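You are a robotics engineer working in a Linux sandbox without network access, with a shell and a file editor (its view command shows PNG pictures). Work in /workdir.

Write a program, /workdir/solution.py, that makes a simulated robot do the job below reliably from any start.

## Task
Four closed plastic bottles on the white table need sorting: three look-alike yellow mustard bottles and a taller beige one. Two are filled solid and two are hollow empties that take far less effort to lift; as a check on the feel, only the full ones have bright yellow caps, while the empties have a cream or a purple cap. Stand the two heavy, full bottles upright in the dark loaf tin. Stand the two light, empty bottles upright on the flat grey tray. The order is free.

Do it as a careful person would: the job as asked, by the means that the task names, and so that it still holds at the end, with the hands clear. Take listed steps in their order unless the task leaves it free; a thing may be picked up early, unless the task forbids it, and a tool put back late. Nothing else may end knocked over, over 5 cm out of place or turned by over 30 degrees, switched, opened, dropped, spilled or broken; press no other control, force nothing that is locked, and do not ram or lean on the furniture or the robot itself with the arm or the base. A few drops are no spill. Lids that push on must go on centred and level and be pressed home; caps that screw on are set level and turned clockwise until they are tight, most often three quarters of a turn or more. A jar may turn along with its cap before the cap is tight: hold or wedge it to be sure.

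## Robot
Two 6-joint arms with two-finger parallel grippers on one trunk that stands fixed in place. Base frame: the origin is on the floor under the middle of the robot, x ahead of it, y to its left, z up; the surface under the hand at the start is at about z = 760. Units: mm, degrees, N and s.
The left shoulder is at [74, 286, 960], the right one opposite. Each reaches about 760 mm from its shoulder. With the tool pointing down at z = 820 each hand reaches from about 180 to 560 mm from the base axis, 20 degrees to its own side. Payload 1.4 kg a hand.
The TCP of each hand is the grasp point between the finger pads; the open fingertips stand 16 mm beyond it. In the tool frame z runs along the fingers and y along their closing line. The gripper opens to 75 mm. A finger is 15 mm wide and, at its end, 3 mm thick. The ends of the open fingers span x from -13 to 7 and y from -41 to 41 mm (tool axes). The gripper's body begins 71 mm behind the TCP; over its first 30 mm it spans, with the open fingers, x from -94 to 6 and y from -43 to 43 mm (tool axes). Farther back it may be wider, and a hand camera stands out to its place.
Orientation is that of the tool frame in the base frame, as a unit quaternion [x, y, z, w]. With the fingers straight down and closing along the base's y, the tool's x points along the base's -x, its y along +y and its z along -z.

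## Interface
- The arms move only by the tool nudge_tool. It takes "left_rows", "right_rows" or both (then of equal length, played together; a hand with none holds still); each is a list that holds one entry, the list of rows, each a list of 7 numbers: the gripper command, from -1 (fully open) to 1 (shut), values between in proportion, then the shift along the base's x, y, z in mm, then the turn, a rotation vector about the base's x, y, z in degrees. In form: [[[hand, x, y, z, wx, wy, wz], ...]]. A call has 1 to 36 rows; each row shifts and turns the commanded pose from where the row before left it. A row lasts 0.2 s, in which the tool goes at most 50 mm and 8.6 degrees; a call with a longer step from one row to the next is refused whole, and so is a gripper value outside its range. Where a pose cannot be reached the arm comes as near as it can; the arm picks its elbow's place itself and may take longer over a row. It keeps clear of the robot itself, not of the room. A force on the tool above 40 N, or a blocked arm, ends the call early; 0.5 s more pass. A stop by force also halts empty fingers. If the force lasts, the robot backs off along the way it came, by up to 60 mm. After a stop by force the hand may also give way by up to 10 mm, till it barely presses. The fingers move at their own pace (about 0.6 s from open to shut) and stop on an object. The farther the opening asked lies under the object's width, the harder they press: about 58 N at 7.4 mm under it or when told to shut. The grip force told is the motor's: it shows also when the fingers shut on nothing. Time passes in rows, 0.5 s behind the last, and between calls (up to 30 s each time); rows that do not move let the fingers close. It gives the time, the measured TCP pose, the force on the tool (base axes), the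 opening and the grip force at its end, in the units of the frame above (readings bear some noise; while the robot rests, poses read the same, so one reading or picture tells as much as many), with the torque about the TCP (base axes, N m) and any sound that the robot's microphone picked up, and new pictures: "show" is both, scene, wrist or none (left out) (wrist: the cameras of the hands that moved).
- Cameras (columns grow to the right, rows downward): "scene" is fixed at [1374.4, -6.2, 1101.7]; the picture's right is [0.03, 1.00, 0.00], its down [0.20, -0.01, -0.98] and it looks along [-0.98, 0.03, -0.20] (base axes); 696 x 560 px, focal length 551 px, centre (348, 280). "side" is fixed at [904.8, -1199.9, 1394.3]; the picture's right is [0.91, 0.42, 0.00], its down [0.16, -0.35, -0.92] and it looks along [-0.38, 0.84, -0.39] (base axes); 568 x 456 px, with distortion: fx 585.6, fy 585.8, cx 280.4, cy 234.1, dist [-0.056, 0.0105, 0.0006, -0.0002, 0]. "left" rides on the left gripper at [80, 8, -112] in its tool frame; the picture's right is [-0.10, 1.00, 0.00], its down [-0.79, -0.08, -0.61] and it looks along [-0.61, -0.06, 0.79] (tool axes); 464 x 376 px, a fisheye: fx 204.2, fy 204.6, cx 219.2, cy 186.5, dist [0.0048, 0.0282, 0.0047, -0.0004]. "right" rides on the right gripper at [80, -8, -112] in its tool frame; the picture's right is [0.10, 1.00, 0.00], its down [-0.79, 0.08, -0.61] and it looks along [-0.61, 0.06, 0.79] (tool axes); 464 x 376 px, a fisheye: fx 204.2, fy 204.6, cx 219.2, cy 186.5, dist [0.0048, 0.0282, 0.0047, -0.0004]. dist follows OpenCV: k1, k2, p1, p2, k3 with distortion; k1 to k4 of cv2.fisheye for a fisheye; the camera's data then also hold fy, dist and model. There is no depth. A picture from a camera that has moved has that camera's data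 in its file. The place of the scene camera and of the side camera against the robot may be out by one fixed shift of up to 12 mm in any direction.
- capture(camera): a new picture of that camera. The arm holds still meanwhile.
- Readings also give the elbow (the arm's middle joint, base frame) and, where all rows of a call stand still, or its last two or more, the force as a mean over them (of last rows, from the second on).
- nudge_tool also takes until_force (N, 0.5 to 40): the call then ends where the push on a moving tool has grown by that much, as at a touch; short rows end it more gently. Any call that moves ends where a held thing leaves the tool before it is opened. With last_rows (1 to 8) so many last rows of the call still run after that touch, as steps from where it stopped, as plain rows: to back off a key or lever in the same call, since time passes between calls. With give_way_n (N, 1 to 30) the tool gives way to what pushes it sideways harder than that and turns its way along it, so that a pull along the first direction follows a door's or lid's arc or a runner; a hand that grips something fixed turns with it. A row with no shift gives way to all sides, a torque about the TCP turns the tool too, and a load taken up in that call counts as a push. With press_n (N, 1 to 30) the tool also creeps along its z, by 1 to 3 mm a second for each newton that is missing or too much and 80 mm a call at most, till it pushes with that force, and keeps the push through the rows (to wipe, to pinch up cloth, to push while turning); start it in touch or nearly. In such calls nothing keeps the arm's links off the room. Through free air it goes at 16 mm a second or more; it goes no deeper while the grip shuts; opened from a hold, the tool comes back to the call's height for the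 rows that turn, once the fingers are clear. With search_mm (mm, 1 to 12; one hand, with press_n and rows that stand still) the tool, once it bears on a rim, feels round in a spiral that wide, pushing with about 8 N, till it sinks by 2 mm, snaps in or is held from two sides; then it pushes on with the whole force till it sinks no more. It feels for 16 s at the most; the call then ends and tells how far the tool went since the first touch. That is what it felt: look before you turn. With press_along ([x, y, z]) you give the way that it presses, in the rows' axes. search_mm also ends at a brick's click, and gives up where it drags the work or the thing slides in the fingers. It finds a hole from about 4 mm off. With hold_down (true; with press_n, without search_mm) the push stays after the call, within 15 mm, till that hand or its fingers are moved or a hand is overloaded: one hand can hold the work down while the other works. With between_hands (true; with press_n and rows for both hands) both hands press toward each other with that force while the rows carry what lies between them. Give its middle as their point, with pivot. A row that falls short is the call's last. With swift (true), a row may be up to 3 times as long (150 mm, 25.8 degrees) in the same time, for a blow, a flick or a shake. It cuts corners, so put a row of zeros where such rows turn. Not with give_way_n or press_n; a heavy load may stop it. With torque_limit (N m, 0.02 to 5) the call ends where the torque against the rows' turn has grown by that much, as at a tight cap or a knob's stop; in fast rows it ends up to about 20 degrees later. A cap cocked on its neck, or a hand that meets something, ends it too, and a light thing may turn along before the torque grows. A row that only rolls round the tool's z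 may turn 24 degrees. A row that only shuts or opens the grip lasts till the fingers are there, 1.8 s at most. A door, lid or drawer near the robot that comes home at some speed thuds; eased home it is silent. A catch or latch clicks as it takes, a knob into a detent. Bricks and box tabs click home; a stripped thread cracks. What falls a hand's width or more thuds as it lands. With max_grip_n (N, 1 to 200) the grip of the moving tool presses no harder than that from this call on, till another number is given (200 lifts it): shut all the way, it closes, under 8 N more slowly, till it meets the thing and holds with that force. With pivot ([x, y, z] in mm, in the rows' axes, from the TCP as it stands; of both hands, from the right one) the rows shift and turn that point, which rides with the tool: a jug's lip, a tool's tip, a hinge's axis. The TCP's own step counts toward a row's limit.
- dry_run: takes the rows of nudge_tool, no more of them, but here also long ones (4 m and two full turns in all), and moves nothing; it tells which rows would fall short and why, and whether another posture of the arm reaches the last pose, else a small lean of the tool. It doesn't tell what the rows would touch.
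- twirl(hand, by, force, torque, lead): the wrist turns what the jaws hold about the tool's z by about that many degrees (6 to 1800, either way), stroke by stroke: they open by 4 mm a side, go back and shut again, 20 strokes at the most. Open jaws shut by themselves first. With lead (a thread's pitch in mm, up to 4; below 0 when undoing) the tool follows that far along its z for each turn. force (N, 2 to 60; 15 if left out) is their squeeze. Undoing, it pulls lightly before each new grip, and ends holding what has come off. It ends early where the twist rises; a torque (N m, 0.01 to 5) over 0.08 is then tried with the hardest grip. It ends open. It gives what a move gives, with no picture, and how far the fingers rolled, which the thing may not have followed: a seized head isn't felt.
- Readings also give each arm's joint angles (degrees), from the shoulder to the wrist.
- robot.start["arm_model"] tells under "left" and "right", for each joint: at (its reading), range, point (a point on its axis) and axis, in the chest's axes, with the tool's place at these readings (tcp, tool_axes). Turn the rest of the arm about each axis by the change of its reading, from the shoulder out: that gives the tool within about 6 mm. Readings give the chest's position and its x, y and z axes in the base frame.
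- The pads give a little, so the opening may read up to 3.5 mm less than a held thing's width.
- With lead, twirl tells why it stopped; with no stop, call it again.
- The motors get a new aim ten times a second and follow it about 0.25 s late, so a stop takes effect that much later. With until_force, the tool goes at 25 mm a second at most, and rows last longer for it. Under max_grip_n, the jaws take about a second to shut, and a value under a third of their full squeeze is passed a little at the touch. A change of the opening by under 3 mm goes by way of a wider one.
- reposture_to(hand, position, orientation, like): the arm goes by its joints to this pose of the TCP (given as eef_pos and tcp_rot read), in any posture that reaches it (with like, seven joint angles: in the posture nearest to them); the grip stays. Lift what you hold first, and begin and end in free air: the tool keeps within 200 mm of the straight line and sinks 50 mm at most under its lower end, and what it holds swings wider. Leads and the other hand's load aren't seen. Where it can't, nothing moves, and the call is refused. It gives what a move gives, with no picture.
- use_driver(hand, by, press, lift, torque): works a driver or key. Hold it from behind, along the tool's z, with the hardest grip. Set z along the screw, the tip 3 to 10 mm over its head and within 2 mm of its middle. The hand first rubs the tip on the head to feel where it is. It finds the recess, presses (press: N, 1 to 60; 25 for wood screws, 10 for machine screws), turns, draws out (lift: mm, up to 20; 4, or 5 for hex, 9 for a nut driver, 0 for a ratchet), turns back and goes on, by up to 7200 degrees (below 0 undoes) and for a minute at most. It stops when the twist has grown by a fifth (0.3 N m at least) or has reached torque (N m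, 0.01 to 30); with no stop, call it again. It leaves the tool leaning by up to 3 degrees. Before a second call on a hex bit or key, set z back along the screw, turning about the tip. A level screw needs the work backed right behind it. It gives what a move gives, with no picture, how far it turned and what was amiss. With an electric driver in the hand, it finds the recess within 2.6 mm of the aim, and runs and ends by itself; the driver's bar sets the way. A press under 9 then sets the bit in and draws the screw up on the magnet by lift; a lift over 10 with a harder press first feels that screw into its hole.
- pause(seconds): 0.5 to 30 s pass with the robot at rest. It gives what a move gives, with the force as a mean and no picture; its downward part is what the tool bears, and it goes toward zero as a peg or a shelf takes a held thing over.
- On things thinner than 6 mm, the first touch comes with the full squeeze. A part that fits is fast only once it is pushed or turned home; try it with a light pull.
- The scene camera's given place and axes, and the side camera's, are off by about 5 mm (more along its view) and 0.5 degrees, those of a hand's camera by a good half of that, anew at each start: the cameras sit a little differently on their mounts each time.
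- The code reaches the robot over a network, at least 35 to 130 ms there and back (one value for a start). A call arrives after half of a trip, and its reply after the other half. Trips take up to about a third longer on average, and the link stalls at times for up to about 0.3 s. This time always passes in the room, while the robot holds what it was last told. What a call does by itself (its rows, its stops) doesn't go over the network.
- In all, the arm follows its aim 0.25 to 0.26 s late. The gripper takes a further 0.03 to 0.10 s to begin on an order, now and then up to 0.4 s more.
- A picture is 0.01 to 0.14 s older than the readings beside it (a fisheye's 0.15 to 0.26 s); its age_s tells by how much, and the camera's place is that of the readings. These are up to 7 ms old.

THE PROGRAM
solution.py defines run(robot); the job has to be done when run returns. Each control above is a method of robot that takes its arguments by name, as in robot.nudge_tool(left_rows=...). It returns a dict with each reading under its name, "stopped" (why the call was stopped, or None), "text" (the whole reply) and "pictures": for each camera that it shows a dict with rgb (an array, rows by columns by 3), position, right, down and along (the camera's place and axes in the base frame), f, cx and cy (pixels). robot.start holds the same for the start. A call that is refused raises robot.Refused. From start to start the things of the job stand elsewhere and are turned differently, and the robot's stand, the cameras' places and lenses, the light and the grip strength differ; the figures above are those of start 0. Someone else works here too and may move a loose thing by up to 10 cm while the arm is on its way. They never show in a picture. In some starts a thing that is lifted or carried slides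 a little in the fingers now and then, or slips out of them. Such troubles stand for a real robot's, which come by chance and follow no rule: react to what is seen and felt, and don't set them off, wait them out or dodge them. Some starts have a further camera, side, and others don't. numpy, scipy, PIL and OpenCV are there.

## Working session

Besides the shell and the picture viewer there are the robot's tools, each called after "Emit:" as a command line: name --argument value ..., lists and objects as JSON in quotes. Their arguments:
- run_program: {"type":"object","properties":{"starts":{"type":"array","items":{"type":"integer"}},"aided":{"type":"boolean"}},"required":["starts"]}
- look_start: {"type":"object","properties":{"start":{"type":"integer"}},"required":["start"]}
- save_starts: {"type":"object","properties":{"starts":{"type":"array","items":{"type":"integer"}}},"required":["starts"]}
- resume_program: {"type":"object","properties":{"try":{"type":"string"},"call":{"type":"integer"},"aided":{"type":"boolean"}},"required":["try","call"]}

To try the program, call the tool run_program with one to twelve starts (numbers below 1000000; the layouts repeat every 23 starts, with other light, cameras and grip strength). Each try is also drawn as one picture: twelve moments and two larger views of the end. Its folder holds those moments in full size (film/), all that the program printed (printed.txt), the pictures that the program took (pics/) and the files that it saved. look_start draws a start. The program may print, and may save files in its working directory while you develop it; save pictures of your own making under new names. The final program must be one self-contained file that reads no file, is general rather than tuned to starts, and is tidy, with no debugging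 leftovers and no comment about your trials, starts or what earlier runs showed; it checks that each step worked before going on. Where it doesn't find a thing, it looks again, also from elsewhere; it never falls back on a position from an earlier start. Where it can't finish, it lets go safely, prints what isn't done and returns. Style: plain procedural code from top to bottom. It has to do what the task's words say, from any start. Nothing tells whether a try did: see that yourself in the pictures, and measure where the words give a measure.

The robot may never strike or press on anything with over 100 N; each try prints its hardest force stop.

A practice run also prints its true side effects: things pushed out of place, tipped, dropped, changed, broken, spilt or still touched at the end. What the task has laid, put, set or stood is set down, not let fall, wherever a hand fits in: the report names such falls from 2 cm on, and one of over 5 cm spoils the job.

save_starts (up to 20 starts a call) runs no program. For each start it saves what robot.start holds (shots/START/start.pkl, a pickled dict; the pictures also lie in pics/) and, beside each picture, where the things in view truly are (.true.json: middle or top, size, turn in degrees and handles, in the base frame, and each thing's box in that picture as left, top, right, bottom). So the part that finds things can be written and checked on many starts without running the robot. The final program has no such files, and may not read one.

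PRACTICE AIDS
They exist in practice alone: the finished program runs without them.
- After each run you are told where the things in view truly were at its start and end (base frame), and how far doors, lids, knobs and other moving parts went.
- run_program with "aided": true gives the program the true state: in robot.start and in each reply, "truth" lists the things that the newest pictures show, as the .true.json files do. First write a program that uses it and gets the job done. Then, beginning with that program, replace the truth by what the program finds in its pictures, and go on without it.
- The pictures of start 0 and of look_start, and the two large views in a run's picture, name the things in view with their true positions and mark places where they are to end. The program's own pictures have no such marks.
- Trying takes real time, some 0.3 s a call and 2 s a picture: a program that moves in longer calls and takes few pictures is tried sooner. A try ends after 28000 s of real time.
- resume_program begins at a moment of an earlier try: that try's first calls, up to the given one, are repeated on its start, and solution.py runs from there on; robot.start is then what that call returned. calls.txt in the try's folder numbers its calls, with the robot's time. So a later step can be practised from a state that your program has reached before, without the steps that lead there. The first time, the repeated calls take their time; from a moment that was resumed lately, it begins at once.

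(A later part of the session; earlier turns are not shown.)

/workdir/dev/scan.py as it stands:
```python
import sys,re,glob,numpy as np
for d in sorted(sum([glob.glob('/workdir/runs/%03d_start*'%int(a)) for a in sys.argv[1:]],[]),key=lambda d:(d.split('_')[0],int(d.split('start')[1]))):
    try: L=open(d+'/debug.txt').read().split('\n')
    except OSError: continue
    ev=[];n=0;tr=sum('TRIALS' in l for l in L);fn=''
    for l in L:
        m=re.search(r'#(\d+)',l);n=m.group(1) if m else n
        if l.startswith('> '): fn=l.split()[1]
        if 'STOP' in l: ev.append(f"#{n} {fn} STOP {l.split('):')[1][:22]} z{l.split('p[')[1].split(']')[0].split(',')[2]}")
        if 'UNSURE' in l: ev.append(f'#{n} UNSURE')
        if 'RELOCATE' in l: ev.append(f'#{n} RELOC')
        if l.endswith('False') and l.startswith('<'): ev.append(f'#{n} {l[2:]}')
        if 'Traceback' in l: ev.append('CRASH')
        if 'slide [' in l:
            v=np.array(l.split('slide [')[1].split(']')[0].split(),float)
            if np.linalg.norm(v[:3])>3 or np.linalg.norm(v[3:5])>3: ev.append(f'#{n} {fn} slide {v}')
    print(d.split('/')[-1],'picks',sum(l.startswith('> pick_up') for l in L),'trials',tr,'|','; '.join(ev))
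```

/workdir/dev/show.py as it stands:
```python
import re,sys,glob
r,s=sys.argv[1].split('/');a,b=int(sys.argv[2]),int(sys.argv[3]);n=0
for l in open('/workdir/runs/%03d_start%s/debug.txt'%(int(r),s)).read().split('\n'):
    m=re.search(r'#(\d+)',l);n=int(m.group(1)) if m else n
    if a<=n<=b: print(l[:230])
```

Emit:
run_program --starts '[15,22,205,33,209,23,9,13,17,18,19,20]' --aided true

```text
start 15: the program ran to its end; ended at 529 s after 387 calls; force stops 0; side effects: none; picture: runs/016_start15/film.png
truly, at the start (base frame, mm): cleanser bottle middle [515.0, 25.0, 881.0], turned 129.0 degrees; object tray middle [437.0, -292.0, 771.0], turned -100.0 degrees; mild mustard bottle middle [395.0, 63.0, 840.0], turned 15.0 degrees; loaf tin top [570.0, 323.0, 764.0], turned 2.0 degrees; mustard bottle middle [579.0, 185.0, 840.0], turned 51.0 degrees; honey mustard bottle middle [614.0, 38.0, 840.0], turned -85.0 degrees; nozzle cap middle [395.0, 63.0, 929.0], turned 15.0 degrees; cleanser cap middle [515.0, 25.0, 995.0], turned 129.0 degrees; nozzle cap middle [579.0, 185.0, 929.0], turned 51.0 degrees; nozzle cap middle [614.0, 38.0, 929.0], turned -85.0 degrees; loaf tin middle [570.0, 323.0, 795.0], turned 2.0 degrees
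truly, at the end (base frame, mm): cleanser bottle middle [474.0, -371.0, 885.0], turned 79.0 degrees; object tray middle [437.0, -292.0, 771.0], turned -100.0 degrees; mild mustard bottle middle [626.0, 325.0, 844.0], turned -25.0 degrees; loaf tin top [570.0, 323.0, 764.0], turned 2.0 degrees; mustard bottle middle [525.0, 322.0, 844.0], turned -8.0 degrees; honey mustard bottle middle [421.0, -218.0, 844.0], turned -139.0 degrees; cleanser cap middle [474.0, -371.0, 999.0], turned 79.0 degrees; nozzle cap middle [525.0, 322.0, 933.0], turned -8.0 degrees; nozzle cap middle [421.0, -218.0, 933.0], turned -139.0 degrees; nozzle cap middle [626.0, 325.0, 933.0], turned -25.0 degrees; loaf tin middle [570.0, 323.0, 795.0], turned 2.0 degrees
truly, parts that move: scale power button slides from 0 (shut) to 2 (open) mm: -0 at the start, -0 to -0 on the way, -0 at the end; kitchen scale tare button slides from 0 (shut) to 2 (open) mm: -0 at the start, -0 to -0 on the way, -0 at the end
A bottle has slipped out of the left hand.

start 22: the program ran to its end; ended at 855 s after 417 calls; force stops 0; side effects: mustard spare tipped; loaf tin was pushed out of place; picture: runs/016_start22/film.png
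truly, at the start (base frame, mm): cleanser bottle middle [461.0, 48.0, 881.0], turned 148.0 degrees; object tray middle [633.0, -242.0, 771.0], turned 176.0 degrees; mild mustard bottle middle [547.0, 151.0, 840.0], turned 176.0 degrees; loaf tin top [667.0, 423.0, 764.0], turned -92.0 degrees; mustard bottle middle [478.0, 259.0, 840.0], turned -128.0 degrees; honey mustard bottle middle [624.0, 14.0, 840.0], turned 3.0 degrees; cleanser cap middle [461.0, 48.0, 995.0], turned 148.0 degrees; nozzle cap middle [478.0, 259.0, 929.0], turned -128.0 degrees; nozzle cap middle [547.0, 151.0, 929.0], turned 176.0 degrees; nozzle cap middle [624.0, 14.0, 929.0], turned 3.0 degrees
truly, at the end (base frame, mm): cleanser bottle middle [714.0, -267.0, 885.0], turned 103.0 degrees; object tray middle [633.0, -242.0, 771.0], turned 176.0 degrees; mild mustard bottle middle [620.0, 160.0, 787.0], turned 155.0 degrees; loaf tin top [687.0, 704.0, 764.0], turned -78.0 degrees; mustard bottle middle [668.0, 753.0, 844.0], turned -75.0 degrees; honey mustard bottle middle [571.0, -224.0, 844.0], turned 58.0 degrees; nozzle cap middle [571.0, -224.0, 933.0], turned 58.0 degrees; cleanser cap middle [714.0, -267.0, 999.0], turned 103.0 degrees
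truly, parts that move: scale power button slides from 0 (shut) to 2 (open) mm: -0 at the start, -0 to -0 on the way, -0 at the end; kitchen scale tare button slides from 0 (shut) to 2 (open) mm: -0 at the start, -0 to -0 on the way, -0 at the end
A bottle has slid in the left hand.
Not done: the mustard bottle at [661. 234.] doesn't stand in the tin.

start 205: the program ran to its end; ended at 515 s after 360 calls; force stops 0; side effects: none; picture: runs/016_start205/film.png
truly, at the start (base frame, mm): cleanser bottle middle [550.0, -70.0, 881.0], turned 42.0 degrees; object tray middle [544.0, -399.0, 771.0], turned -28.0 degrees; mild mustard bottle middle [377.0, 20.0, 840.0], turned -72.0 degrees; loaf tin top [498.0, 333.0, 764.0], turned 178.0 degrees; mustard bottle middle [661.0, 95.0, 840.0], turned -165.0 degrees; honey mustard bottle middle [724.0, -60.0, 840.0], turned 19.0 degrees; nozzle cap middle [377.0, 20.0, 929.0], turned -72.0 degrees; cleanser cap middle [550.0, -70.0, 995.0], turned 42.0 degrees; nozzle cap middle [661.0, 95.0, 929.0], turned -165.0 degrees; loaf tin middle [498.0, 333.0, 795.0], turned 178.0 degrees; nozzle cap middle [724.0, -60.0, 929.0], turned 19.0 degrees
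truly, at the end (base frame, mm): cleanser bottle middle [604.0, -455.0, 885.0], turned 37.0 degrees; object tray middle [544.0, -399.0, 771.0], turned -28.0 degrees; mild mustard bottle middle [551.0, 332.0, 844.0], turned 27.0 degrees; loaf tin top [498.0, 333.0, 764.0], turned 178.0 degrees; mustard bottle middle [449.0, 337.0, 844.0], turned 143.0 degrees; honey mustard bottle middle [492.0, -363.0, 844.0], turned 43.0 degrees; nozzle cap middle [449.0, 337.0, 933.0], turned 143.0 degrees; nozzle cap middle [492.0, -363.0, 933.0], turned 43.0 degrees; nozzle cap middle [551.0, 332.0, 933.0], turned 27.0 degrees; cleanser cap middle [604.0, -455.0, 999.0], turned 37.0 degrees; loaf tin middle [498.0, 333.0, 795.0], turned 178.0 degrees
truly, parts that move: scale power button slides from 0 (shut) to 2 (open) mm: -0 at the start, -0 to -0 on the way, -0 at the end; kitchen scale tare button slides from 0 (shut) to 2 (open) mm: -0 at the start, -0 to -0 on the way, -0 at the end

start 33: the program ran to its end; ended at 585 s after 414 calls; force stops 0; side effects: none; picture: runs/016_start33/film.png
truly, at the start (base frame, mm): cleanser bottle middle [412.0, -5.0, 881.0], turned -89.0 degrees; object tray middle [528.0, -292.0, 771.0], turned 108.0 degrees; mild mustard bottle middle [334.0, 139.0, 840.0], turned -60.0 degrees; loaf tin top [435.0, 410.0, 764.0], turned -125.0 degrees; mustard bottle middle [531.0, 195.0, 840.0], turned -59.0 degrees; honey mustard bottle middle [668.0, 83.0, 840.0], turned -136.0 degrees; nozzle cap middle [334.0, 139.0, 929.0], turned -60.0 degrees; cleanser cap middle [412.0, -5.0, 995.0], turned -89.0 degrees; nozzle cap middle [531.0, 195.0, 929.0], turned -59.0 degrees; loaf tin middle [435.0, 410.0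, 795.0], turned -125.0 degrees; nozzle cap middle [668.0, 83.0, 929.0], turned -136.0 degrees
truly, at the end (base frame, mm): cleanser bottle middle [573.0, -365.0, 885.0], turned -159.0 degrees; object tray middle [528.0, -292.0, 771.0], turned 108.0 degrees; mild mustard bottle middle [403.0, 367.0, 844.0], turned 68.0 degrees; loaf tin top [435.0, 410.0, 764.0], turned -125.0 degrees; mustard bottle middle [459.0, 448.0, 844.0], turned 20.0 degrees; honey mustard bottle middle [491.0, -224.0, 844.0], turned -163.0 degrees; nozzle cap middle [403.0, 367.0, 933.0], turned 68.0 degrees; nozzle cap middle [459.0, 448.0, 933.0], turned 20.0 degrees; cleanser cap middle [573.0, -365.0, 999.0], turned -159.0 degrees; nozzle cap middle [491.0, -224.0, 933.0], turned -163.0 degrees; loaf tin middle [435.0, 410.0, 795.0], turned -125.0 degrees
truly, parts that move: kitchen scale tare button slides from 0 (shut) to 2 (open) mm: -0 at the start, -0 to -0 on the way, -0 at the end; scale power button slides from 0 (shut) to 2 (open) mm: -0 at the start, -0 to -0 on the way, -0 at the end
A bottle has slipped out of the left hand.

start 209: the program ran to its end; ended at 482 s after 354 calls; force stops 0; side effects: none; picture: runs/016_start209/film.png
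truly, at the start (base frame, mm): cleanser bottle middle [407.0, 2.0, 881.0], turned -109.0 degrees; object tray middle [536.0, -329.0, 771.0], turned 23.0 degrees; mild mustard bottle middle [428.0, 158.0, 840.0], turned -117.0 degrees; loaf tin top [561.0, 367.0, 764.0], turned 38.0 degrees; mustard bottle middle [633.0, 148.0, 840.0], turned 34.0 degrees; honey mustard bottle middle [608.0, -16.0, 840.0], turned 170.0 degrees; nozzle cap middle [428.0, 158.0, 929.0], turned -117.0 degrees; cleanser cap middle [407.0, 2.0, 995.0], turned -109.0 degrees; nozzle cap middle [633.0, 148.0, 929.0], turned 34.0 degrees; nozzle cap middle [608.0, -16.0, 929.0], turned 170.0 degrees; loaf tin middle [561.0, 367.0, 795.0], turned 38.0 degrees
truly, at the end (base frame, mm): cleanser bottle middle [612.0, -341.0, 885.0], turned -157.0 degrees; object tray middle [536.0, -329.0, 771.0], turned 23.0 degrees; mild mustard bottle middle [601.0, 397.0, 844.0], turned -110.0 degrees; mustard bottle middle [520.0, 343.0, 844.0], turned 39.0 degrees; honey mustard bottle middle [461.0, -346.0, 844.0], turned 114.0 degrees; nozzle cap middle [461.0, -346.0, 933.0], turned 114.0 degrees; nozzle cap middle [520.0, 343.0, 933.0], turned 39.0 degrees; cleanser cap middle [612.0, -341.0, 999.0], turned -157.0 degrees; nozzle cap middle [601.0, 397.0, 933.0], turned -110.0 degrees; loaf tin middle [561.0, 367.0, 795.0], turned 38.0 degrees
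truly, parts that move: kitchen scale tare button slides from 0 (shut) to 2 (open) mm: -0 at the start, -0 to -0 on the way, -0 at the end; scale power button slides from 0 (shut) to 2 (open) mm: -0 at the start, -0 to -0 on the way, -0 at the end

start 23: the program ran to its end; ended at 463 s after 339 calls; force stops 0; side effects: none; picture: runs/016_start23/film.png
truly, at the start (base frame, mm): cleanser bottle middle [281.0, -74.0, 881.0], turned -57.0 degrees; object tray middle [529.0, -347.0, 771.0], turned -17.0 degrees; mild mustard bottle middle [360.0, 168.0, 840.0], turned 4.0 degrees; loaf tin top [464.0, 378.0, 764.0], turned -26.0 degrees; mustard bottle middle [466.0, -5.0, 840.0], turned 39.0 degrees; honey mustard bottle middle [656.0, -37.0, 840.0], turned -67.0 degrees; cleanser cap middle [281.0, -74.0, 995.0], turned -57.0 degrees; nozzle cap middle [360.0, 168.0, 929.0], turned 4.0 degrees; nozzle cap middle [466.0, -5.0, 929.0], turned 39.0 degrees; loaf tin middle [464.0, 378.0, 795.0], turned -26.0 degrees; nozzle cap middle [656.0, -37.0, 929.0], turned -67.0 degrees
truly, at the end (base frame, mm): cleanser bottle middle [602.0, -385.0, 885.0], turned -110.0 degrees; object tray middle [529.0, -347.0, 771.0], turned -17.0 degrees; mild mustard bottle middle [512.0, 355.0, 844.0], turned 3.0 degrees; loaf tin top [464.0, 378.0, 764.0], turned -26.0 degrees; mustard bottle middle [419.0, 400.0, 844.0], turned -1.0 degrees; honey mustard bottle middle [474.0, -321.0, 844.0], turned -145.0 degrees; nozzle cap middle [419.0, 400.0, 933.0], turned -1.0 degrees; nozzle cap middle [474.0, -321.0, 933.0], turned -145.0 degrees; nozzle cap middle [512.0, 355.0, 933.0], turned 3.0 degrees; cleanser cap middle [602.0, -385.0, 999.0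], turned -110.0 degrees; loaf tin middle [464.0, 378.0, 795.0], turned -26.0 degrees
truly, parts that move: kitchen scale tare button slides from 0 (shut) to 2 (open) mm: -0 at the start, -0 to -0 on the way, -0 at the end

start 9: the program ran to its end; ended at 588 s after 365 calls; force stops 0; side effects: none; picture: runs/016_start9/film.png
truly, at the start (base frame, mm): cleanser bottle middle [470.0, 10.0, 881.0], turned -147.0 degrees; object tray middle [613.0, -245.0, 771.0], turned -95.0 degrees; mild mustard bottle middle [527.0, 209.0, 840.0], turned -141.0 degrees; loaf tin top [417.0, 435.0, 764.0], turned -76.0 degrees; mustard bottle middle [661.0, 344.0, 840.0], turned -16.0 degrees; honey mustard bottle middle [706.0, 115.0, 840.0], turned -63.0 degrees; cleanser cap middle [470.0, 10.0, 995.0], turned -147.0 degrees; nozzle cap middle [527.0, 209.0, 929.0], turned -141.0 degrees; loaf tin middle [417.0, 435.0, 795.0], turned -76.0 degrees; nozzle cap middle [706.0, 115.0, 929.0], turned -63.0 degrees; nozzle cap middle [661.0, 344.0, 929.0], turned -16.0 degrees
truly, at the end (base frame, mm): cleanser bottle middle [625.0, -329.0, 885.0], turned 176.0 degrees; object tray middle [613.0, -245.0, 771.0], turned -95.0 degrees; mild mustard bottle middle [407.0, 490.0, 844.0], turned -107.0 degrees; loaf tin top [417.0, 435.0, 764.0], turned -76.0 degrees; mustard bottle middle [429.0, 393.0, 844.0], turned 78.0 degrees; honey mustard bottle middle [576.0, -169.0, 844.0], turned -90.0 degrees; nozzle cap middle [429.0, 393.0, 933.0], turned 78.0 degrees; nozzle cap middle [407.0, 490.0, 933.0], turned -107.0 degrees; cleanser cap middle [625.0, -329.0, 999.0], turned 176.0 degrees; loaf tin middle [417.0, 435.0, 795.0], turned -76.0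 degrees; nozzle cap middle [576.0, -169.0, 933.0], turned -90.0 degrees
truly, parts that move: kitchen scale tare button slides from 0 (shut) to 2 (open) mm: -0 at the start, -0 to -0 on the way, -0 at the end

start 13: the program ran to its end; ended at 490 s after 363 calls; force stops 0; side effects: none; picture: runs/016_start13/film.png
truly, at the start (base frame, mm): cleanser bottle middle [517.0, 73.0, 881.0], turned -106.0 degrees; object tray middle [455.0, -202.0, 771.0], turned -78.0 degrees; mild mustard bottle middle [424.0, 155.0, 840.0], turned 105.0 degrees; loaf tin top [518.0, 573.0, 764.0], turned 140.0 degrees; mustard bottle middle [570.0, 227.0, 840.0], turned -59.0 degrees; honey mustard bottle middle [669.0, 138.0, 840.0], turned 75.0 degrees; nozzle cap middle [424.0, 155.0, 929.0], turned 105.0 degrees; cleanser cap middle [517.0, 73.0, 995.0], turned -106.0 degrees; nozzle cap middle [570.0, 227.0, 929.0], turned -59.0 degrees; nozzle cap middle [669.0, 138.0, 929.0], turned 75.0 degrees; loaf tin middle [518.0, 573.0, 795.0], turned 140.0 degrees
truly, at the end (base frame, mm): cleanser bottle middle [497.0, -279.0, 885.0], turned -167.0 degrees; object tray middle [455.0, -202.0, 771.0], turned -78.0 degrees; mild mustard bottle middle [562.0, 539.0, 844.0], turned 175.0 degrees; loaf tin top [518.0, 573.0, 764.0], turned 140.0 degrees; mustard bottle middle [481.0, 602.0, 844.0], turned -11.0 degrees; honey mustard bottle middle [440.0, -141.0, 844.0], turned 25.0 degrees; cleanser cap middle [497.0, -279.0, 999.0], turned -167.0 degrees; nozzle cap middle [440.0, -141.0, 933.0], turned 25.0 degrees; nozzle cap middle [562.0, 539.0, 933.0], turned 175.0 degrees; nozzle cap middle [481.0, 602.0, 933.0], turned -11.0 degrees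; loaf tin middle [518.0, 573.0, 795.0], turned 140.0 degrees
truly, parts that move: kitchen scale tare button slides from 0 (shut) to 2 (open) mm: -0 at the start, -0 to -0 on the way, -0 at the end; scale power button slides from 0 (shut) to 2 (open) mm: -0 at the start, -0 to -0 on the way, -0 at the end

start 17: the program ran to its end; ended at 504 s after 356 calls; force stops 0; side effects: none; picture: runs/016_start17/film.png
truly, at the start (base frame, mm): cleanser bottle middle [409.0, -1.0, 881.0], turned -67.0 degrees; object tray middle [465.0, -385.0, 771.0], turned 97.0 degrees; mild mustard bottle middle [410.0, 162.0, 840.0], turned 89.0 degrees; loaf tin top [500.0, 414.0, 764.0], turned 173.0 degrees; mustard bottle middle [540.0, 217.0, 840.0], turned -99.0 degrees; honey mustard bottle middle [676.0, 98.0, 840.0], turned -68.0 degrees; nozzle cap middle [410.0, 162.0, 929.0], turned 89.0 degrees; cleanser cap middle [409.0, -1.0, 995.0], turned -67.0 degrees; nozzle cap middle [540.0, 217.0, 929.0], turned -99.0 degrees; nozzle cap middle [676.0, 98.0, 929.0], turned -68.0 degrees; loaf tin middle [500.0, 414.0, 795.0], turned 173.0 degrees
truly, at the end (base frame, mm): cleanser bottle middle [498.0, -466.0, 885.0], turned -168.0 degrees; object tray middle [465.0, -385.0, 771.0], turned 97.0 degrees; mild mustard bottle middle [555.0, 408.0, 844.0], turned -158.0 degrees; loaf tin top [500.0, 414.0, 764.0], turned 173.0 degrees; mustard bottle middle [449.0, 420.0, 844.0], turned -159.0 degrees; honey mustard bottle middle [396.0, -310.0, 844.0], turned -78.0 degrees; cleanser cap middle [498.0, -466.0, 999.0], turned -168.0 degrees; nozzle cap middle [396.0, -310.0, 933.0], turned -78.0 degrees; nozzle cap middle [449.0, 420.0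, 933.0], turned -159.0 degrees; nozzle cap middle [555.0, 408.0, 933.0], turned -158.0 degrees; loaf tin middle [500.0, 414.0, 795.0], turned 173.0 degrees
truly, parts that move: kitchen scale tare button slides from 0 (shut) to 2 (open) mm: -0 at the start, -0 to -0 on the way, -0 at the end; scale power button slides from 0 (shut) to 2 (open) mm: -0 at the start, -0 to -0 on the way, -0 at the end

start 18: the program ran to its end; ended at 513 s after 365 calls; force stops 0; side effects: none; picture: runs/016_start18/film.png
truly, at the start (base frame, mm): cleanser bottle middle [497.0, -28.0, 881.0], turned -61.0 degrees; object tray middle [488.0, -355.0, 771.0], turned -118.0 degrees; mild mustard bottle middle [379.0, 91.0, 840.0], turned 155.0 degrees; loaf tin top [425.0, 305.0, 764.0], turned 82.0 degrees; mustard bottle middle [625.0, 84.0, 840.0], turned 32.0 degrees; honey mustard bottle middle [782.0, -47.0, 840.0], turned -117.0 degrees; nozzle cap middle [379.0, 91.0, 929.0], turned 155.0 degrees; cleanser cap middle [497.0, -28.0, 995.0], turned -61.0 degrees; loaf tin middle [425.0, 305.0, 795.0], turned 82.0 degrees; nozzle cap middle [625.0, 84.0, 929.0], turned 32.0 degrees
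truly, at the end (base frame, mm): cleanser bottle middle [494.0, -440.0, 885.0], turned -117.0 degrees; object tray middle [488.0, -355.0, 771.0], turned -118.0 degrees; mild mustard bottle middle [434.0, 357.0, 844.0], turned -131.0 degrees; loaf tin top [425.0, 305.0, 764.0], turned 82.0 degrees; mustard bottle middle [416.0, 258.0, 844.0], turned 54.0 degrees; honey mustard bottle middle [543.0, -297.0, 844.0], turned 174.0 degrees; cleanser cap middle [494.0, -440.0, 999.0], turned -117.0 degrees; nozzle cap middle [434.0, 357.0, 933.0], turned -131.0 degrees; nozzle cap middle [416.0, 258.0, 933.0], turned 54.0 degrees; nozzle cap middle [543.0, -297.0, 933.0], turned 174.0 degrees; loaf tin middle [425.0, 305.0, 795.0], turned 82.0 degrees
truly, parts that move: scale power button slides from 0 (shut) to 2 (open) mm: -0 at the start, -0 to -0 on the way, -0 at the end; kitchen scale tare button slides from 0 (shut) to 2 (open) mm: -0 at the start, -0 to -0 on the way, -0 at the end

start 19: the program ran to its end; ended at 476 s after 361 calls; force stops 0; side effects: none; picture: runs/016_start19/film.png
truly, at the start (base frame, mm): cleanser bottle middle [473.0, 24.0, 881.0], turned -67.0 degrees; object tray middle [577.0, -414.0, 771.0], turned -48.0 degrees; mild mustard bottle middle [416.0, 254.0, 840.0], turned 163.0 degrees; loaf tin top [565.0, 430.0, 764.0], turned 22.0 degrees; mustard bottle middle [453.0, 149.0, 840.0], turned 179.0 degrees; honey mustard bottle middle [730.0, 4.0, 840.0], turned -46.0 degrees; nozzle cap middle [453.0, 149.0, 929.0], turned 179.0 degrees; cleanser cap middle [473.0, 24.0, 995.0], turned -67.0 degrees; nozzle cap middle [416.0, 254.0, 929.0], turned 163.0 degrees
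truly, at the end (base frame, mm): cleanser bottle middle [610.0, -482.0, 885.0], turned -136.0 degrees; object tray middle [577.0, -414.0, 771.0], turned -48.0 degrees; mild mustard bottle middle [611.0, 457.0, 844.0], turned -160.0 degrees; loaf tin top [565.0, 430.0, 764.0], turned 22.0 degrees; mustard bottle middle [517.0, 409.0, 844.0], turned -149.0 degrees; honey mustard bottle middle [536.0, -369.0, 844.0], turned -126.0 degrees; nozzle cap middle [517.0, 409.0, 933.0], turned -149.0 degrees; nozzle cap middle [536.0, -369.0, 933.0], turned -126.0 degrees; cleanser cap middle [610.0, -482.0, 999.0], turned -136.0 degrees; nozzle cap middle [611.0, 457.0, 933.0], turned -160.0 degrees; loaf tin middle [565.0, 430.0, 795.0], turned 22.0 degrees
truly, parts that move: scale power button slides from 0 (shut) to 2 (open) mm: -0 at the start, -0 to -0 on the way, -0 at the end; kitchen scale tare button slides from 0 (shut) to 2 (open) mm: -0 at the start, -0 to -0 on the way, -0 at the end

start 20: the program ran to its end; ended at 501 s after 341 calls; force stops 0; side effects: none; picture: runs/016_start20/film.png
truly, at the start (base frame, mm): cleanser bottle middle [416.0, -21.0, 881.0], turned -95.0 degrees; object tray middle [554.0, -353.0, 771.0], turned -126.0 degrees; mild mustard bottle middle [409.0, 132.0, 840.0], turned 40.0 degrees; loaf tin top [509.0, 423.0, 764.0], turned 80.0 degrees; mustard bottle middle [542.0, 129.0, 840.0], turned -93.0 degrees; honey mustard bottle middle [629.0, 28.0, 840.0], turned -71.0 degrees; nozzle cap middle [409.0, 132.0, 929.0], turned 40.0 degrees; cleanser cap middle [416.0, -21.0, 995.0], turned -95.0 degrees; nozzle cap middle [542.0, 129.0, 929.0], turned -93.0 degrees; nozzle cap middle [629.0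, 28.0, 929.0], turned -71.0 degrees; loaf tin middle [509.0, 423.0, 795.0], turned 80.0 degrees
truly, at the end (base frame, mm): cleanser bottle middle [548.0, -432.0, 885.0], turned -125.0 degrees; object tray middle [554.0, -353.0, 771.0], turned -126.0 degrees; mild mustard bottle middle [521.0, 475.0, 844.0], turned 44.0 degrees; loaf tin top [509.0, 423.0, 764.0], turned 80.0 degrees; mustard bottle middle [500.0, 370.0, 844.0], turned -66.0 degrees; honey mustard bottle middle [567.0, -276.0, 844.0], turned -148.0 degrees; cleanser cap middle [548.0, -432.0, 999.0], turned -125.0 degrees; nozzle cap middle [500.0, 370.0, 933.0], turned -66.0 degrees; nozzle cap middle [521.0, 475.0, 933.0], turned 44.0 degrees; nozzle cap middle [567.0, -276.0, 933.0], turned -148.0 degrees; loaf tin middle [509.0, 423.0, 795.0], turned 80.0 degrees
truly, parts that move: kitchen scale tare button slides from 0 (shut) to 2 (open) mm: -0 at the start, -0 to -0 on the way, -0 at the end; scale power button slides from 0 (shut) to 2 (open) mm: -0 at the start, -0 to -0 on the way, -0 at the end
```

```bash
cd /workdir/dev && python3 scan.py 16 | cut -c1-700
```

```text
016_start9 picks 4 trials 8 | #244 home_in slide [ 2.2  0.  -2.8  0.1  1.7  0.1]; #257 set_down slide [ 2.  -0.1 -3.1  0.3  1.8  0.1]; #295 RELOC; #299 lift slide [ 8.5 -1.9  6.4 -3.2 -1.1 -1.8]
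016_start13 picks 4 trials 4 | #35 lift STOP  the arm was blocked;  z 1036.9; #43 lift STOP  the arm was blocked;  z 1057.3; #47 lift slide [-1.4  0.6  5.   0.  -1.2  0.1]; #75 home_in slide [-2.  -2.2  2.7  0.9 -0.8 -0.3]; #153 home_in slide [ 3.3 -1.9 -2.1  0.7  1.4 -0.8]
016_start15 picks 5 trials 3 | #203 heft STOP  the held thing left t z 1001.5; #203 lift False; #203 pick_up False
016_start17 picks 4 trials 0 | #79 set_down slide [ 2.3 -0.8 -2.1  0.2  0.7 -0.1]
016_start18 picks 4 trials 0 | #65 home_in slide [-3.   0.5  2.7 -0.3 -0.9  0. ]
016_start19 picks 4 trials 0 | #236 home_in slide [ 3.3  0.2 -1.6 -0.2  1.4 -0.3]
016_start20 picks 4 trials 1 | 
016_start22 picks 4 trials 15 | #39 lift slide [ 2.6  2.1 13.7 -0.1 -2.9  0.4]; #265 RELOC; #269 UNSURE; #269 lift slide [-11.6   9.2 -34.5 -13.3   8.1   0.6]; #271 RELOC; #285 RELOC; #289 UNSURE; #289 home_in slide [5.7 7.9 5.6 2.  1.  2.7]; #289 home_in False; #289 RELOC; #293 UNSURE; #293 lift slide [-0.7  1.4 -3.3 -0.2  4.  -1.5]; #301 RELOC; #305 home_in slide [ -1.7 -11.5  -8.3  16.1  -9.5   3.5]; #305 home_in False; #317 RELOC; #321 UNSURE; #321 home_in False; #321 RELOC; #337 home_in STOP  the arm was blocked;  z 923.0; #337 home_in False; #341 lift slide [  1.7   2.  -12.6   0.2   6.7   1.2]; #354 home_in STOP  the arm was blocked;  z 925.0; #354 home_in False; #359 RELOC; #363 UNSU
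016_start23 picks 4 trials 0 | 
016_start33 picks 5 trials 2 | #58 lift slide [ 7.3  1.3  5.1 -1.6 -0.  -1. ]; #232 heft STOP  the held thing left t z 952.2; #232 lift False; #232 pick_up False; #387 home_in slide [ 3.2  0.1 -1.8 -0.6  1.5 -0.8]
016_start205 picks 4 trials 1 | #232 RELOC; #236 home_in slide [ 8.6 -3.8  4.3  2.3 -1.1 -1. ]
016_start209 picks 4 trials 1 | 
```

View /workdir/runs/016_start22/film.png

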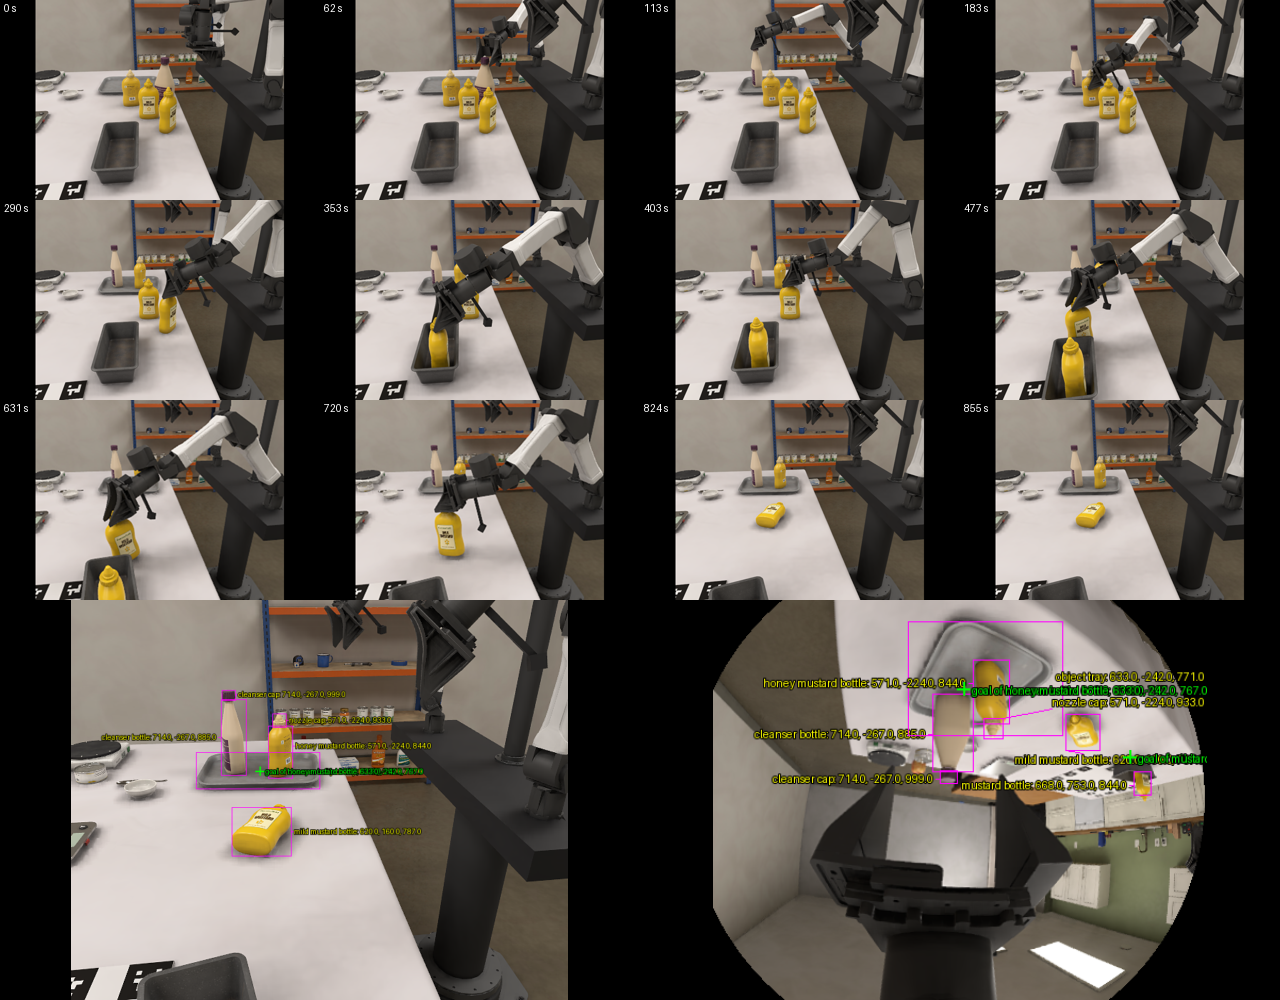

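```bash
cd /workdir/dev && python3 show.py 16/22 250 322 | sed -e 's/tray([^)]*)[0-9/]* //; s/tall([^)]*)[0-9/]* //; s/clean([^)]*) //; s/honey([^)]*) //; s/objec([^)]*)//' | cut -c1-210
```

```text
   look #252  tin(673,424,0.0;-92,0.0)207/257 mustF(666,476,4.0;87,0.0)206/220 must(580,-224,4.0;57,0.0)129/152 mustF(554,152,0.0;176,0.0)267/285
         left 252/285 news [-0.8  0.2  0.5  0.2  0.1  0.6] tool [550.3 151.4 990.9  -2.2   0.2  66.7] 
         TRUTH loaf([667,423,795],-92,0) mild([547,151,840],176,0) musta([661,476,844],-89,0) 
      #253 t389 l g-1 n10 d[  0.8   0.4 -73.2  -0.2   0.2  -1.5] p[547.2, 149.8, 912.4] F[0.11, -0.57, 3.05] op 74.5  
   look #257  tin(672,424,0.0;-92,0.0)201/244 mustF(666,475,4.0;87,0.0)187/208 must(580,-223,4.0;57,0.0)152/176 mustF(554,152,0.0;177,0.0)295/317
         left 324/405 news [ 0.8 -0.8  0.5  0.   0.2 -0.2] tool [551.9 149.3 918.7  -3.7  -0.   66.1] 
         TRUTH loaf([667,423,795],-92,0) mild([547,151,840],176,0) musta([661,476,844],-89,0) 
      #258 t394 l g-1 n7 d[ -1.1   3.4 -48.3   0.   -0.3   0.7] p[547.1, 152.5, 862.8] F[-0.61, -0.25, 2.77] op 74.5  
   look #262  tin(672,424,0.0;-92,0.0)201/251 mustF(666,476,4.0;87,0.0)206/227 must(580,-223,4.0;57,0.0)170/194 mustF(554,152,0.0;178,0.0)268/293
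         left 365/428 news [ 0.2 -0.  -0.8 -0.1 -0.1 -0. ] tool [552.3 151.9 868.7  -3.4  -0.1  66.5] 
         TRUTH loaf([667,423,795],-92,0) mild([547,151,840],176,0) musta([661,476,844],-89,0) 
< home_in True
      #263 t399 l g1 n5 d[0. 0. 0. 0. 0. 0.] p[546.9, 152.4, 862.6] F[-1.08, 0.27, 1.71] op 54.3  
> lift  left [1314s]
      #264 t401 l g1 n6 d[21.4 -7.  40.3 -2.8 -7.6  0.4] p[548.3, 152.5, 863.9] F[-3.21, 0.96, -2.09] op 54.3  
      #265 t403 l g1 n4 d[-2.   0.2 29.5  0.2  0.5 -0. ] p[561.6, 150.3, 919.3] FNone op 33.8  
   TRIALS 12 {-1: 391, 5: 500, 8: 408} RELOCATE
   look #269 UNSURE tin(673,424,0.0;-92,0.0)196/240 mustF(666,476,4.0;87,0.0)194/206 must(580,-223,4.0;57,0.0)121/141 mustF(548,159,78.7;-169,4.7)106/265
         left 233/343 news [-0.9  0.4 -0.   0.1  0.3  0. ] tool [565.3 150.3 925.   -2.9  -1.7  71.8] slide [-11.6   9.2 -34.5 -13.3   8.1   0.6]
         TRUTH loaf([667,423,795],-92,0) mild([542,152,841],175,1) musta([661,476,844],-89,0) 
< lift True
> heft  left [1383s]
      #270 t421 l g1 n7 d[ 0.  0. 18.  0.  0.  0.] p[557.7, 151.4, 920.4] F[0.35, -0.08, -5.42] op 33.8  
      #271 t423 l g1 n7 d[  0.   0. -18.   0.   0.   0.] p[559.0, 150.6, 919.1] F[-1.73, 0.65, 1.89] op 33.8  
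< heft 1.77
   judge [1.0, 4.2, 0.9, 1.1] [0.23, 0.65, 0.22] [False, True, False, True]
< pick_up True
> deliver  left [1399s]
> lift  left [1399s]
   TRIALS 3 {-1: 482, 5: 494} RELOCATE
   look #275  tin(673,424,0.0;-92,0.0)201/242 mustF(666,476,4.0;87,0.0)190/207 must(580,-224,4.0;57,0.0)122/143 mustF(545,159,81.0;-169,4.4)109/251
         left 231/338 news [-0.5  0.6  0.3 -0.   0.1  0.2] tool [562.3 151.1 925.2  -2.5  -1.2  70.7] slide [-2.3 -1.1  1.2  0.4 -2.  -0.1]
         TRUTH loaf([667,423,795],-92,0) mild([538,153,841],175,1) musta([661,476,844],-89,0) 
< lift True
> plan_spot  left tin(673,424,0.0;-92,0.0) [1414s]
< plan_spot [[  55.9   -0.     4.   -37.6    0.  -180. ] 0.98]
> travel  left [682.6 375.  941.1  36.9  -4.8  73.2] [1416s]
      #276 t434 l g1 n4 d[33.8 50.6 10.  -1.5 -0.3 11. ] p[589.6, 194.5, 919.3] FNone op 33.8  
      #277 t435 l g1 n4 d[28.7 52.8 12.1 -1.2 -0.6  9.6] p[612.6, 250.9, 920.1] FNone op 33.8  
      #278 t437 l g1 n4 d[23.8 54.9 14.3 -0.9 -0.8  8.1] p[636.9, 288.0, 926.1] FNone op 33.8  
      #279 t438 l g1 n4 d[21.1 49.2 -8.8 -0.8 -0.9  7.2] p[663.0, 332.3, 924.2] FNone op 33.8  
      #280 t440 l g1 n4 d[10.5 24.6 -4.3 -0.4 -0.5  3.6] p[676.0, 353.0, 921.2] F[-8.81, -2.48, -3.05] op 33.8  
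< travel True
> home_in  left tin(673,424,0.0;-92,0.0) [  55.9   -0.     4.   -37.6    0.  -180. ] [92 80 40 12] [1451s]
      #281 t441 l g1 n4 d[ 1.2 22.2 15.7  4.1 -1.8  5.5] p[676.3, 374.0, 922.6] FNone op 33.8  
      #282 t442 l g1 n2 d[0. 0. 0. 0. 0. 0.] p[676.5, 374.5, 922.8] F[-5.13, -2.79, -3.61] op 33.8  
      #283 t444 l g1 n4 d[ 2.3  0.2 15.2  0.3 -2.2 -0.2] p[678.8, 375.5, 927.7] F[-2.57, -3.12, -4.67] op 33.8  
      #284 t445 l g1 n3 d[ 0.4 -0.7  9.6 -0.  -1.3 -0.2] p[679.3, 375.3, 928.9] F[-3.55, -2.85, -6.6] op 33.8  
      #285 t446 l g1 n3 d[-0.  -0.5  8.3  0.1 -1.  -0.2] p[681.7, 376.3, 932.9] F[6.49, -3.7, -6.46] op 33.8  
   TRIALS 54 {-1: 34, 1: 211, 3: 173, 5: 212, 8: 215} RELOCATE
   look #289 UNSURE tin(688,425,0.0;-88,0.0)61/212 mustF(675,564,0.0;89,0.0)204/300 must(580,-224,4.0;57,0.0)64/67 mustF(671,378,84.5;-132,2.2)109/281
         left 130/282 news [ 2.5  5.2 -8.1  1.1  0.2 -2.4] tool [687.  381.6 929.3  34.4  -3.7  73.8] slide [5.7 7.9 5.6 2.  1.  2.7]
         TRUTH loaf([680,517,795],-88,0) mild([668,360,851],-147,2) musta([670,569,844],-85,0) 
< home_in False
> lift  left [1574s]
   TRIALS 31 {-1: 136, 1: 177, 3: 136, 5: 183, 8: 178} RELOCATE
   look #293 UNSURE tin(688,425,0.0;-88,0.0)61/207 mustF(675,565,0.0;89,0.0)203/302 must(580,-224,4.0;57,0.0)61/67 mustF(668,377,86.0;-132,4.5)83/278
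         left 109/267 news [ 1.   7.2  0.   0.1  0.  -2.5] tool [685.5 383.5 937.3  34.3  -4.6  73.4] slide [-0.7  1.4 -3.3 -0.2  4.  -1.5]
         TRUTH loaf([680,518,795],-88,0) mild([666,362,856],-148,2) musta([670,570,844],-85,0) 
< lift True
> plan_spot  left tin(688,425,0.0;-88,0.0) [1642s]
< plan_spot [[  53.    -4.1    4.   -24.5    0.  -180. ] 0.80]
> travel  left [696.9 370.9 948.2  56.3  -5.4  77.9] [1643s]
      #294 t509 l g1 n4 d[ 1.2 -2.1  9.3 -0.2 -1.9 11.8] p[687.3, 378.2, 968.3] FNone op 33.8  
      #295 t511 l g1 n4 d[ 4.5 -3.1 -5.4 -0.1 -0.4  8.8] p[694.9, 377.2, 969.2] FNone op 33.8  
      #296 t512 l g1 n1 d[0. 0. 0. 0. 0. 0.] p[694.9, 377.1, 969.3] F[-8.17, -1.32, -4.28] op 33.8  
< travel True
> home_in  left tin(688,425,0.0;-88,0.0) [  53.    -4.1    4.   -24.5    0.  -180. ] [92 80 40 12] [1674s]
      #297 t513 l g1 n4 d[  0.4  -5.7 -26.2  -0.2   2.4  -0.4] p[694.4, 376.7, 951.5] FNone op 33.8  
      #298 t514 l g1 n1 d[0. 0. 0. 0. 0. 0.] p[694.5, 376.6, 951.6] F[-3.95, -1.27, -2.32] op 33.8  
      #299 t515 l g1 n3 d[ 0.1 -5.3 -7.6 -0.3  1.  -1.3] p[693.0, 376.2, 947.0] F[3.16, -1.63, -2.11] op 33.8  
      #300 t516 l g1 n3 d[ 1.3 -4.9 -2.8 -0.4  0.5 -1.1] p[691.7, 375.4, 943.1] F[-3.1, -0.11, -2.83] op 33.8  
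      #301 t518 l g1 n3 d[ 2.4 -4.2  1.3 -0.5 -0.5 -0.9] p[691.2, 374.4, 941.8] F[-2.42, 0.15, -3.33] op 33.8  
   TRIALS 67 {-1: 138, 1: 374, 5: 361, 8: 260} RELOCATE
   look #305  tin(687,526,0.0;-86,0.0)214/271 mustF(676,570,4.0;90,0.0)190/283 must(580,-224,4.0;58,0.0)94/104 mustF(688,364,95.1;-128,10.6)126/226
         left 156/247 news [ 3.1  1.  -3.3  0.4  1.2 -0.2] tool [697.3 375.  942.7  56.7  -3.3  77.6] slide [ -1.7 -11.5  -8.3  16.1  -9.5   3.5]
         TRUTH loaf([682,524,795],-86,0) mild([680,359,860],-127,1) musta([671,576,844],-83,0) 
< home_in False
> lift  left [1754s]
   TRIALS 2 {-1: 397, 5: 405} 
   look #309  tin(687,526,0.0;-86,0.0)211/271 mustF(676,574,4.0;93,0.0)202/287 must(580,-224,4.0;58,0.0)97/107 mustF(687,365,92.9;-128,10.5)129/233
         left 162/251 news [-1.1  0.2 -2.   0.   0.1  0.2] tool [696.2 375.2 940.7  57.   -3.2  77.5] slide [ 0.2 -0.  -0.1  0.4  0.  -0. ]
         TRUTH loaf([682,524,795],-86,0) mild([679,360,857],-128,1) musta([671,576,844],-83,0) 
< lift True
> plan_spot  left tin(687,526,0.0;-86,0.0) [1778s]
< plan_spot [[  64.    -0.     4.   -62.2    0.  -180. ] 2.31]
> travel  left [716.5 479.3 939.8  37.7  -3.7  67. ] [1779s]
      #310 t559 l g1 n4 d[ -0.7  48.   19.8  -1.6   1.8 -11. ] p[694.0, 397.0, 931.2] FNone op 33.6  
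      #311 t560 l g1 n4 d[22.1 47.7 -2.6 -1.2  3.  -8.3] p[711.8, 446.0, 943.0] FNone op 33.5  
      #312 t561 l g1 n3 d[ 7.7 11.3 -3.8 -0.3  0.9 -2. ] p[722.0, 449.4, 938.6] F[-13.32, -5.6, -4.81] op 33.5  
< travel True
> home_in  left tin(687,526,0.0;-86,0.0) [  64.    -0.     4.   -62.2    0.  -180. ] [92 80 40 12] [1796s]
      #313 t563 l g1 n4 d[-9.5 29.7  2.3  1.3  1.1  4.3] p[713.4, 486.8, 938.1] FNone op 33.5  
      #314 t564 l g1 n2 d[0. 0. 0. 0. 0. 0.] p[713.4, 486.8, 938.3] F[-8.96, -4.4, -5.29] op 33.5  
      #315 t565 l g1 n3 d[-0.4 -8.7  3.3  0.  -0.4 -0.2] p[713.0, 485.2, 938.8] F[9.69, 0.54, -3.51] op 33.5  
      #316 t566 l g1 n3 d[ 0.3 -7.   3.  -0.4 -0.3 -1.2] p[711.5, 483.9, 935.4] F[8.68, 0.48, -4.67] op 33.5  
      #317 t568 l g1 n3 d[ 1.5 -5.7  6.6 -0.5 -0.4 -1. ] p[710.1, 483.3, 936.8] F[5.95, 0.58, -6.41] op 33.5  
   TRIALS 37 {-1: 41, 1: 216, 3: 211, 5: 214, 8: 215} RELOCATE
   look #321 UNSURE tin(692,526,0.0;-84,0.0)77/215 mustF(668,667,0.0;-80,0.0)178/266 must(580,-224,4.0;58,0.0)71/74 mustF(691,467,91.3;-147,0.2)115/264
         left 143/274 news [ 2.  -0.6  0.4 -0.  -0.2 -0.1] tool [715.4 483.5 935.2  38.4  -3.   66.9] slide [ 0.  -0.5  0.4  0.6 -0.1 -0.3]
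         TRUTH loaf([679,615,795],-84,0) mild([684,461,857],-147,11) musta([665,666,844],-81,0) 
< home_in False
> lift  left [1849s]
   TRIALS 41 {-1: 192, 1: 313, 5: 311, 8: 306} RELOCATE
```

```bash
cd /workdir/dev && cat t29.py; cat rep.py; python3 - <<'EOF'
import re,glob,numpy as np
S=[];O=[]
for d in sorted(glob.glob('/workdir/runs/01[456]_*')):
    if d.endswith('016_start22'): continue
    for l in open(d+'/debug.txt'):
        if l.startswith('   look'):
            for k,z,a,b in re.findall(r'(\w+)\(-?\d+,-?\d+,(-?[\d.]+);-?\d+,[\d.]+\)(\d+)/(\d+)',l):
                (S if float(z) not in (0,4) else O).append(((int(a)+12)/(int(b)+12),k,z,a,b,d[-12:],l.split()[1]))
for X in (S,O):
    X.sort();print(len(X),np.percentile([s[0] for s in X],[1,5,50]))
    for s in X[:8]:print(s)
EOF
```

```text
exec(open('t23.py').read().split("def one(r)")[0])
if os.environ.get('PATCH'): exec(open(os.environ['PATCH']).read())
def truths(L,n,k):
    return {t['name']:t for e in L[1][n-k:n] for t in e[2].get('truth',[]) if 'centre' in t}
def one(r):
    L=load(r);start,LOG,ST=L;w,ok,sh=surveyed(L);out=[];last=ST[0][0]
    for S in ST[1:]:
        n=S[0]
        if len(S[2])>4: break
        for i in range(last,n):
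            name,k,rep=LOG[i]
            if name=='capture': w['robot'].pics.update(rep['pictures']);continue
            for h in HANDS:
                if h+'_rows' not in k: continue
                g=k[h+'_rows'][0][0][0]
                if g<0 and w[h]['held']: part_with(w,h,False)
                w['reading']=rep
                if w[h]['held'] and not on_bottle(w,h): part_with(w,h,True)
                if g>0 and not w[h]['held'] and on_bottle(w,h):
                    T=true_pose(w,h);b=min(w['things'][2:],key=lambda b:norm(b['pose'][:2,3]-T[:2,3]));w[h].update(held=b,hold=inv(T)@b['pose'])
        last=n;holds={h:w[h]['hold'] for h in HANDS};t0=time.time();ok=look(w);dt=time.time()-t0
        tr=truths(L,n,len(S[2]))
        for h in HANDS:
            b=w[h]['held']
            if b:
                c=to_base(b['pose'],np.array([[0,0,80 if b['kind']=='mustard' else 121.]]))[0]
                t=min([t for nm,t in tr.items() if nm.endswith('bottle')],key=lambda t:norm(c-t['centre']))
                pl=place_for(w,b);tp=tr.get('loaf tin' if b['full'] else 'object tray')
                near=tp and norm(c[:2]-pl['pose'][:2,3])<130
                e=(c-t['centre'])-np.r_[pl['pose'][:2,3]-tp['centre'][:2],0] if near else np.full(3,np.nan)
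                out.append((r,n,b['kind'],b['full'],e,float(tilt_of(b['pose'])),t['tilt'],step_between(holds[h],w[h]['hold']),ok,dt))
        if not any(w[h]['held'] for h in HANDS): out.append((r,n,None,None,np.full(3,np.nan),0,0,np.zeros(6),ok,dt))
    return out
if __name__=='__main__':
    from multiprocessing import Pool
    A=sum(Pool(2).map(one,sys.argv[1:],1),[]);pickle.dump(A,open('t29.pkl','wb'))
    for a in A:
        if norm(a[4])>4 or abs(a[5]-a[6])>1.6 or norm(a[7][:3])>3 or not a[8]: print(*a[:5],'%.1f'%a[5],*a[6:9],'%.0fs'%a[9])
    for full in (True,False):
        E=np.array([a[4] for a in A if a[3]==full]);print(full,'mean',np.nanmean(E,0),'sd',np.nanstd(E,0),'max',np.nanmax(abs(E),0))
    print('looks',len(A),'slow',sum(a[9]>3 for a in A),'mean time',np.mean([a[9] for a in A]))
import os,sys,pickle,glob,time
os.environ['OMP_NUM_THREADS']='1';os.environ['OPENBLAS_NUM_THREADS']='1'
exec(''.join(open('/workdir/dev/'+f).read() for f in ['p1_head.py','p2_see.py','p3_look.py','p4_plan.py','p5_job.py','draw.py']))
np.set_printoptions(precision=1,suppress=True,linewidth=200)
def load(run):
    return pickle.load(open(glob.glob("/workdir/runs/%03d_start%s/log.pkl"%(int(str(run).split("/")[0]),(str(run)+"/*").split("/")[1]))[0],'rb'))
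def state(L,n):
    start,LOG,STATES=L
    n,things,vs,cams=[s for s in STATES if s[0]==n][0]
    idx=[i for i in range(n) if LOG[i][0]=='capture'][-len(vs):]
    views=[];truth={}
    for i,v in zip(idx,vs):
        w={k:dict(c) for k,c in cams.items()}
        w['reading']=([start]+[e[2] for e in LOG[:i] if e[0]!='capture'])[-1]
        view=make_view(w,v['name'],LOG[i][2]['pictures'][v['name']]);view['pose']=v['pose'];view['guess']=v['guess'];views.append(view)
        for t in LOG[i][2].get('truth',[]): truth[t['name']]=t
    w['things']=[dict(t) for t in things];w['cameras']=list(cams);w['truth']=truth
    return w,views,w['things']
if __name__=='__main__':
    L=load(sys.argv[1]);ims=[]
    for a in sys.argv[2:]:
        n,_,names=a.partition(':')
        w,views,things=state(L,int(n))
        ims+=[draw(v,things,scale=2 if v['name'] in HANDS else 1.35) for v in views if not names or v['name'] in names]
    sheet(ims,'a.png')
877 [0.746119   0.78518626 0.866171  ]
(0.7068403908794788, 'tall', '30.7', '205', '295', '/016_start20', '#50')
(0.710801393728223, 'mustF', '96.0', '192', '275', '/015_start15', '#268')
(0.7137681159420289, 'mustF', '44.2', '185', '264', '/015_start15', '#282')
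(0.7161716171617162, 'tall', '36.2', '205', '291', '/016_start20', '#56')
(0.7209302325581395, 'tall', '31.6', '236', '332', 's/015_start5', '#53')
(0.7287735849056604, 'tall', '45.6', '297', '412', '/016_start19', '#61')
(0.7341772151898734, 'tall', '37.4', '278', '383', 's/016_start9', '#46')
(0.73828125, 'mustF', '13.7', '177', '244', '/015_start15', '#288')
8579 [0.69562561 0.76422409 0.8940678 ]
(0.5576923076923077, 'tin', '0.0', '46', '92', '/015_start16', '#168')
(0.5675675675675675, 'tin', '0.0', '51', '99', '/015_start16', '#163')
(0.5765765765765766, 'tin', '0.0', '52', '99', '/015_start16', '#178')
(0.6077348066298343, 'tall', '4.0', '98', '169', '/015_start12', '#248')
(0.6120218579234973, 'tall', '4.0', '100', '171', '/015_start12', '#226')
(0.6136363636363636, 'tall', '4.0', '96', '164', '/015_start12', '#236')
(0.6147540983606558, 'tin', '0.0', '63', '110', '/015_start13', '#42')
(0.6147540983606558, 'tin', '0.0', '63', '110', '/015_start13', '#60')
```

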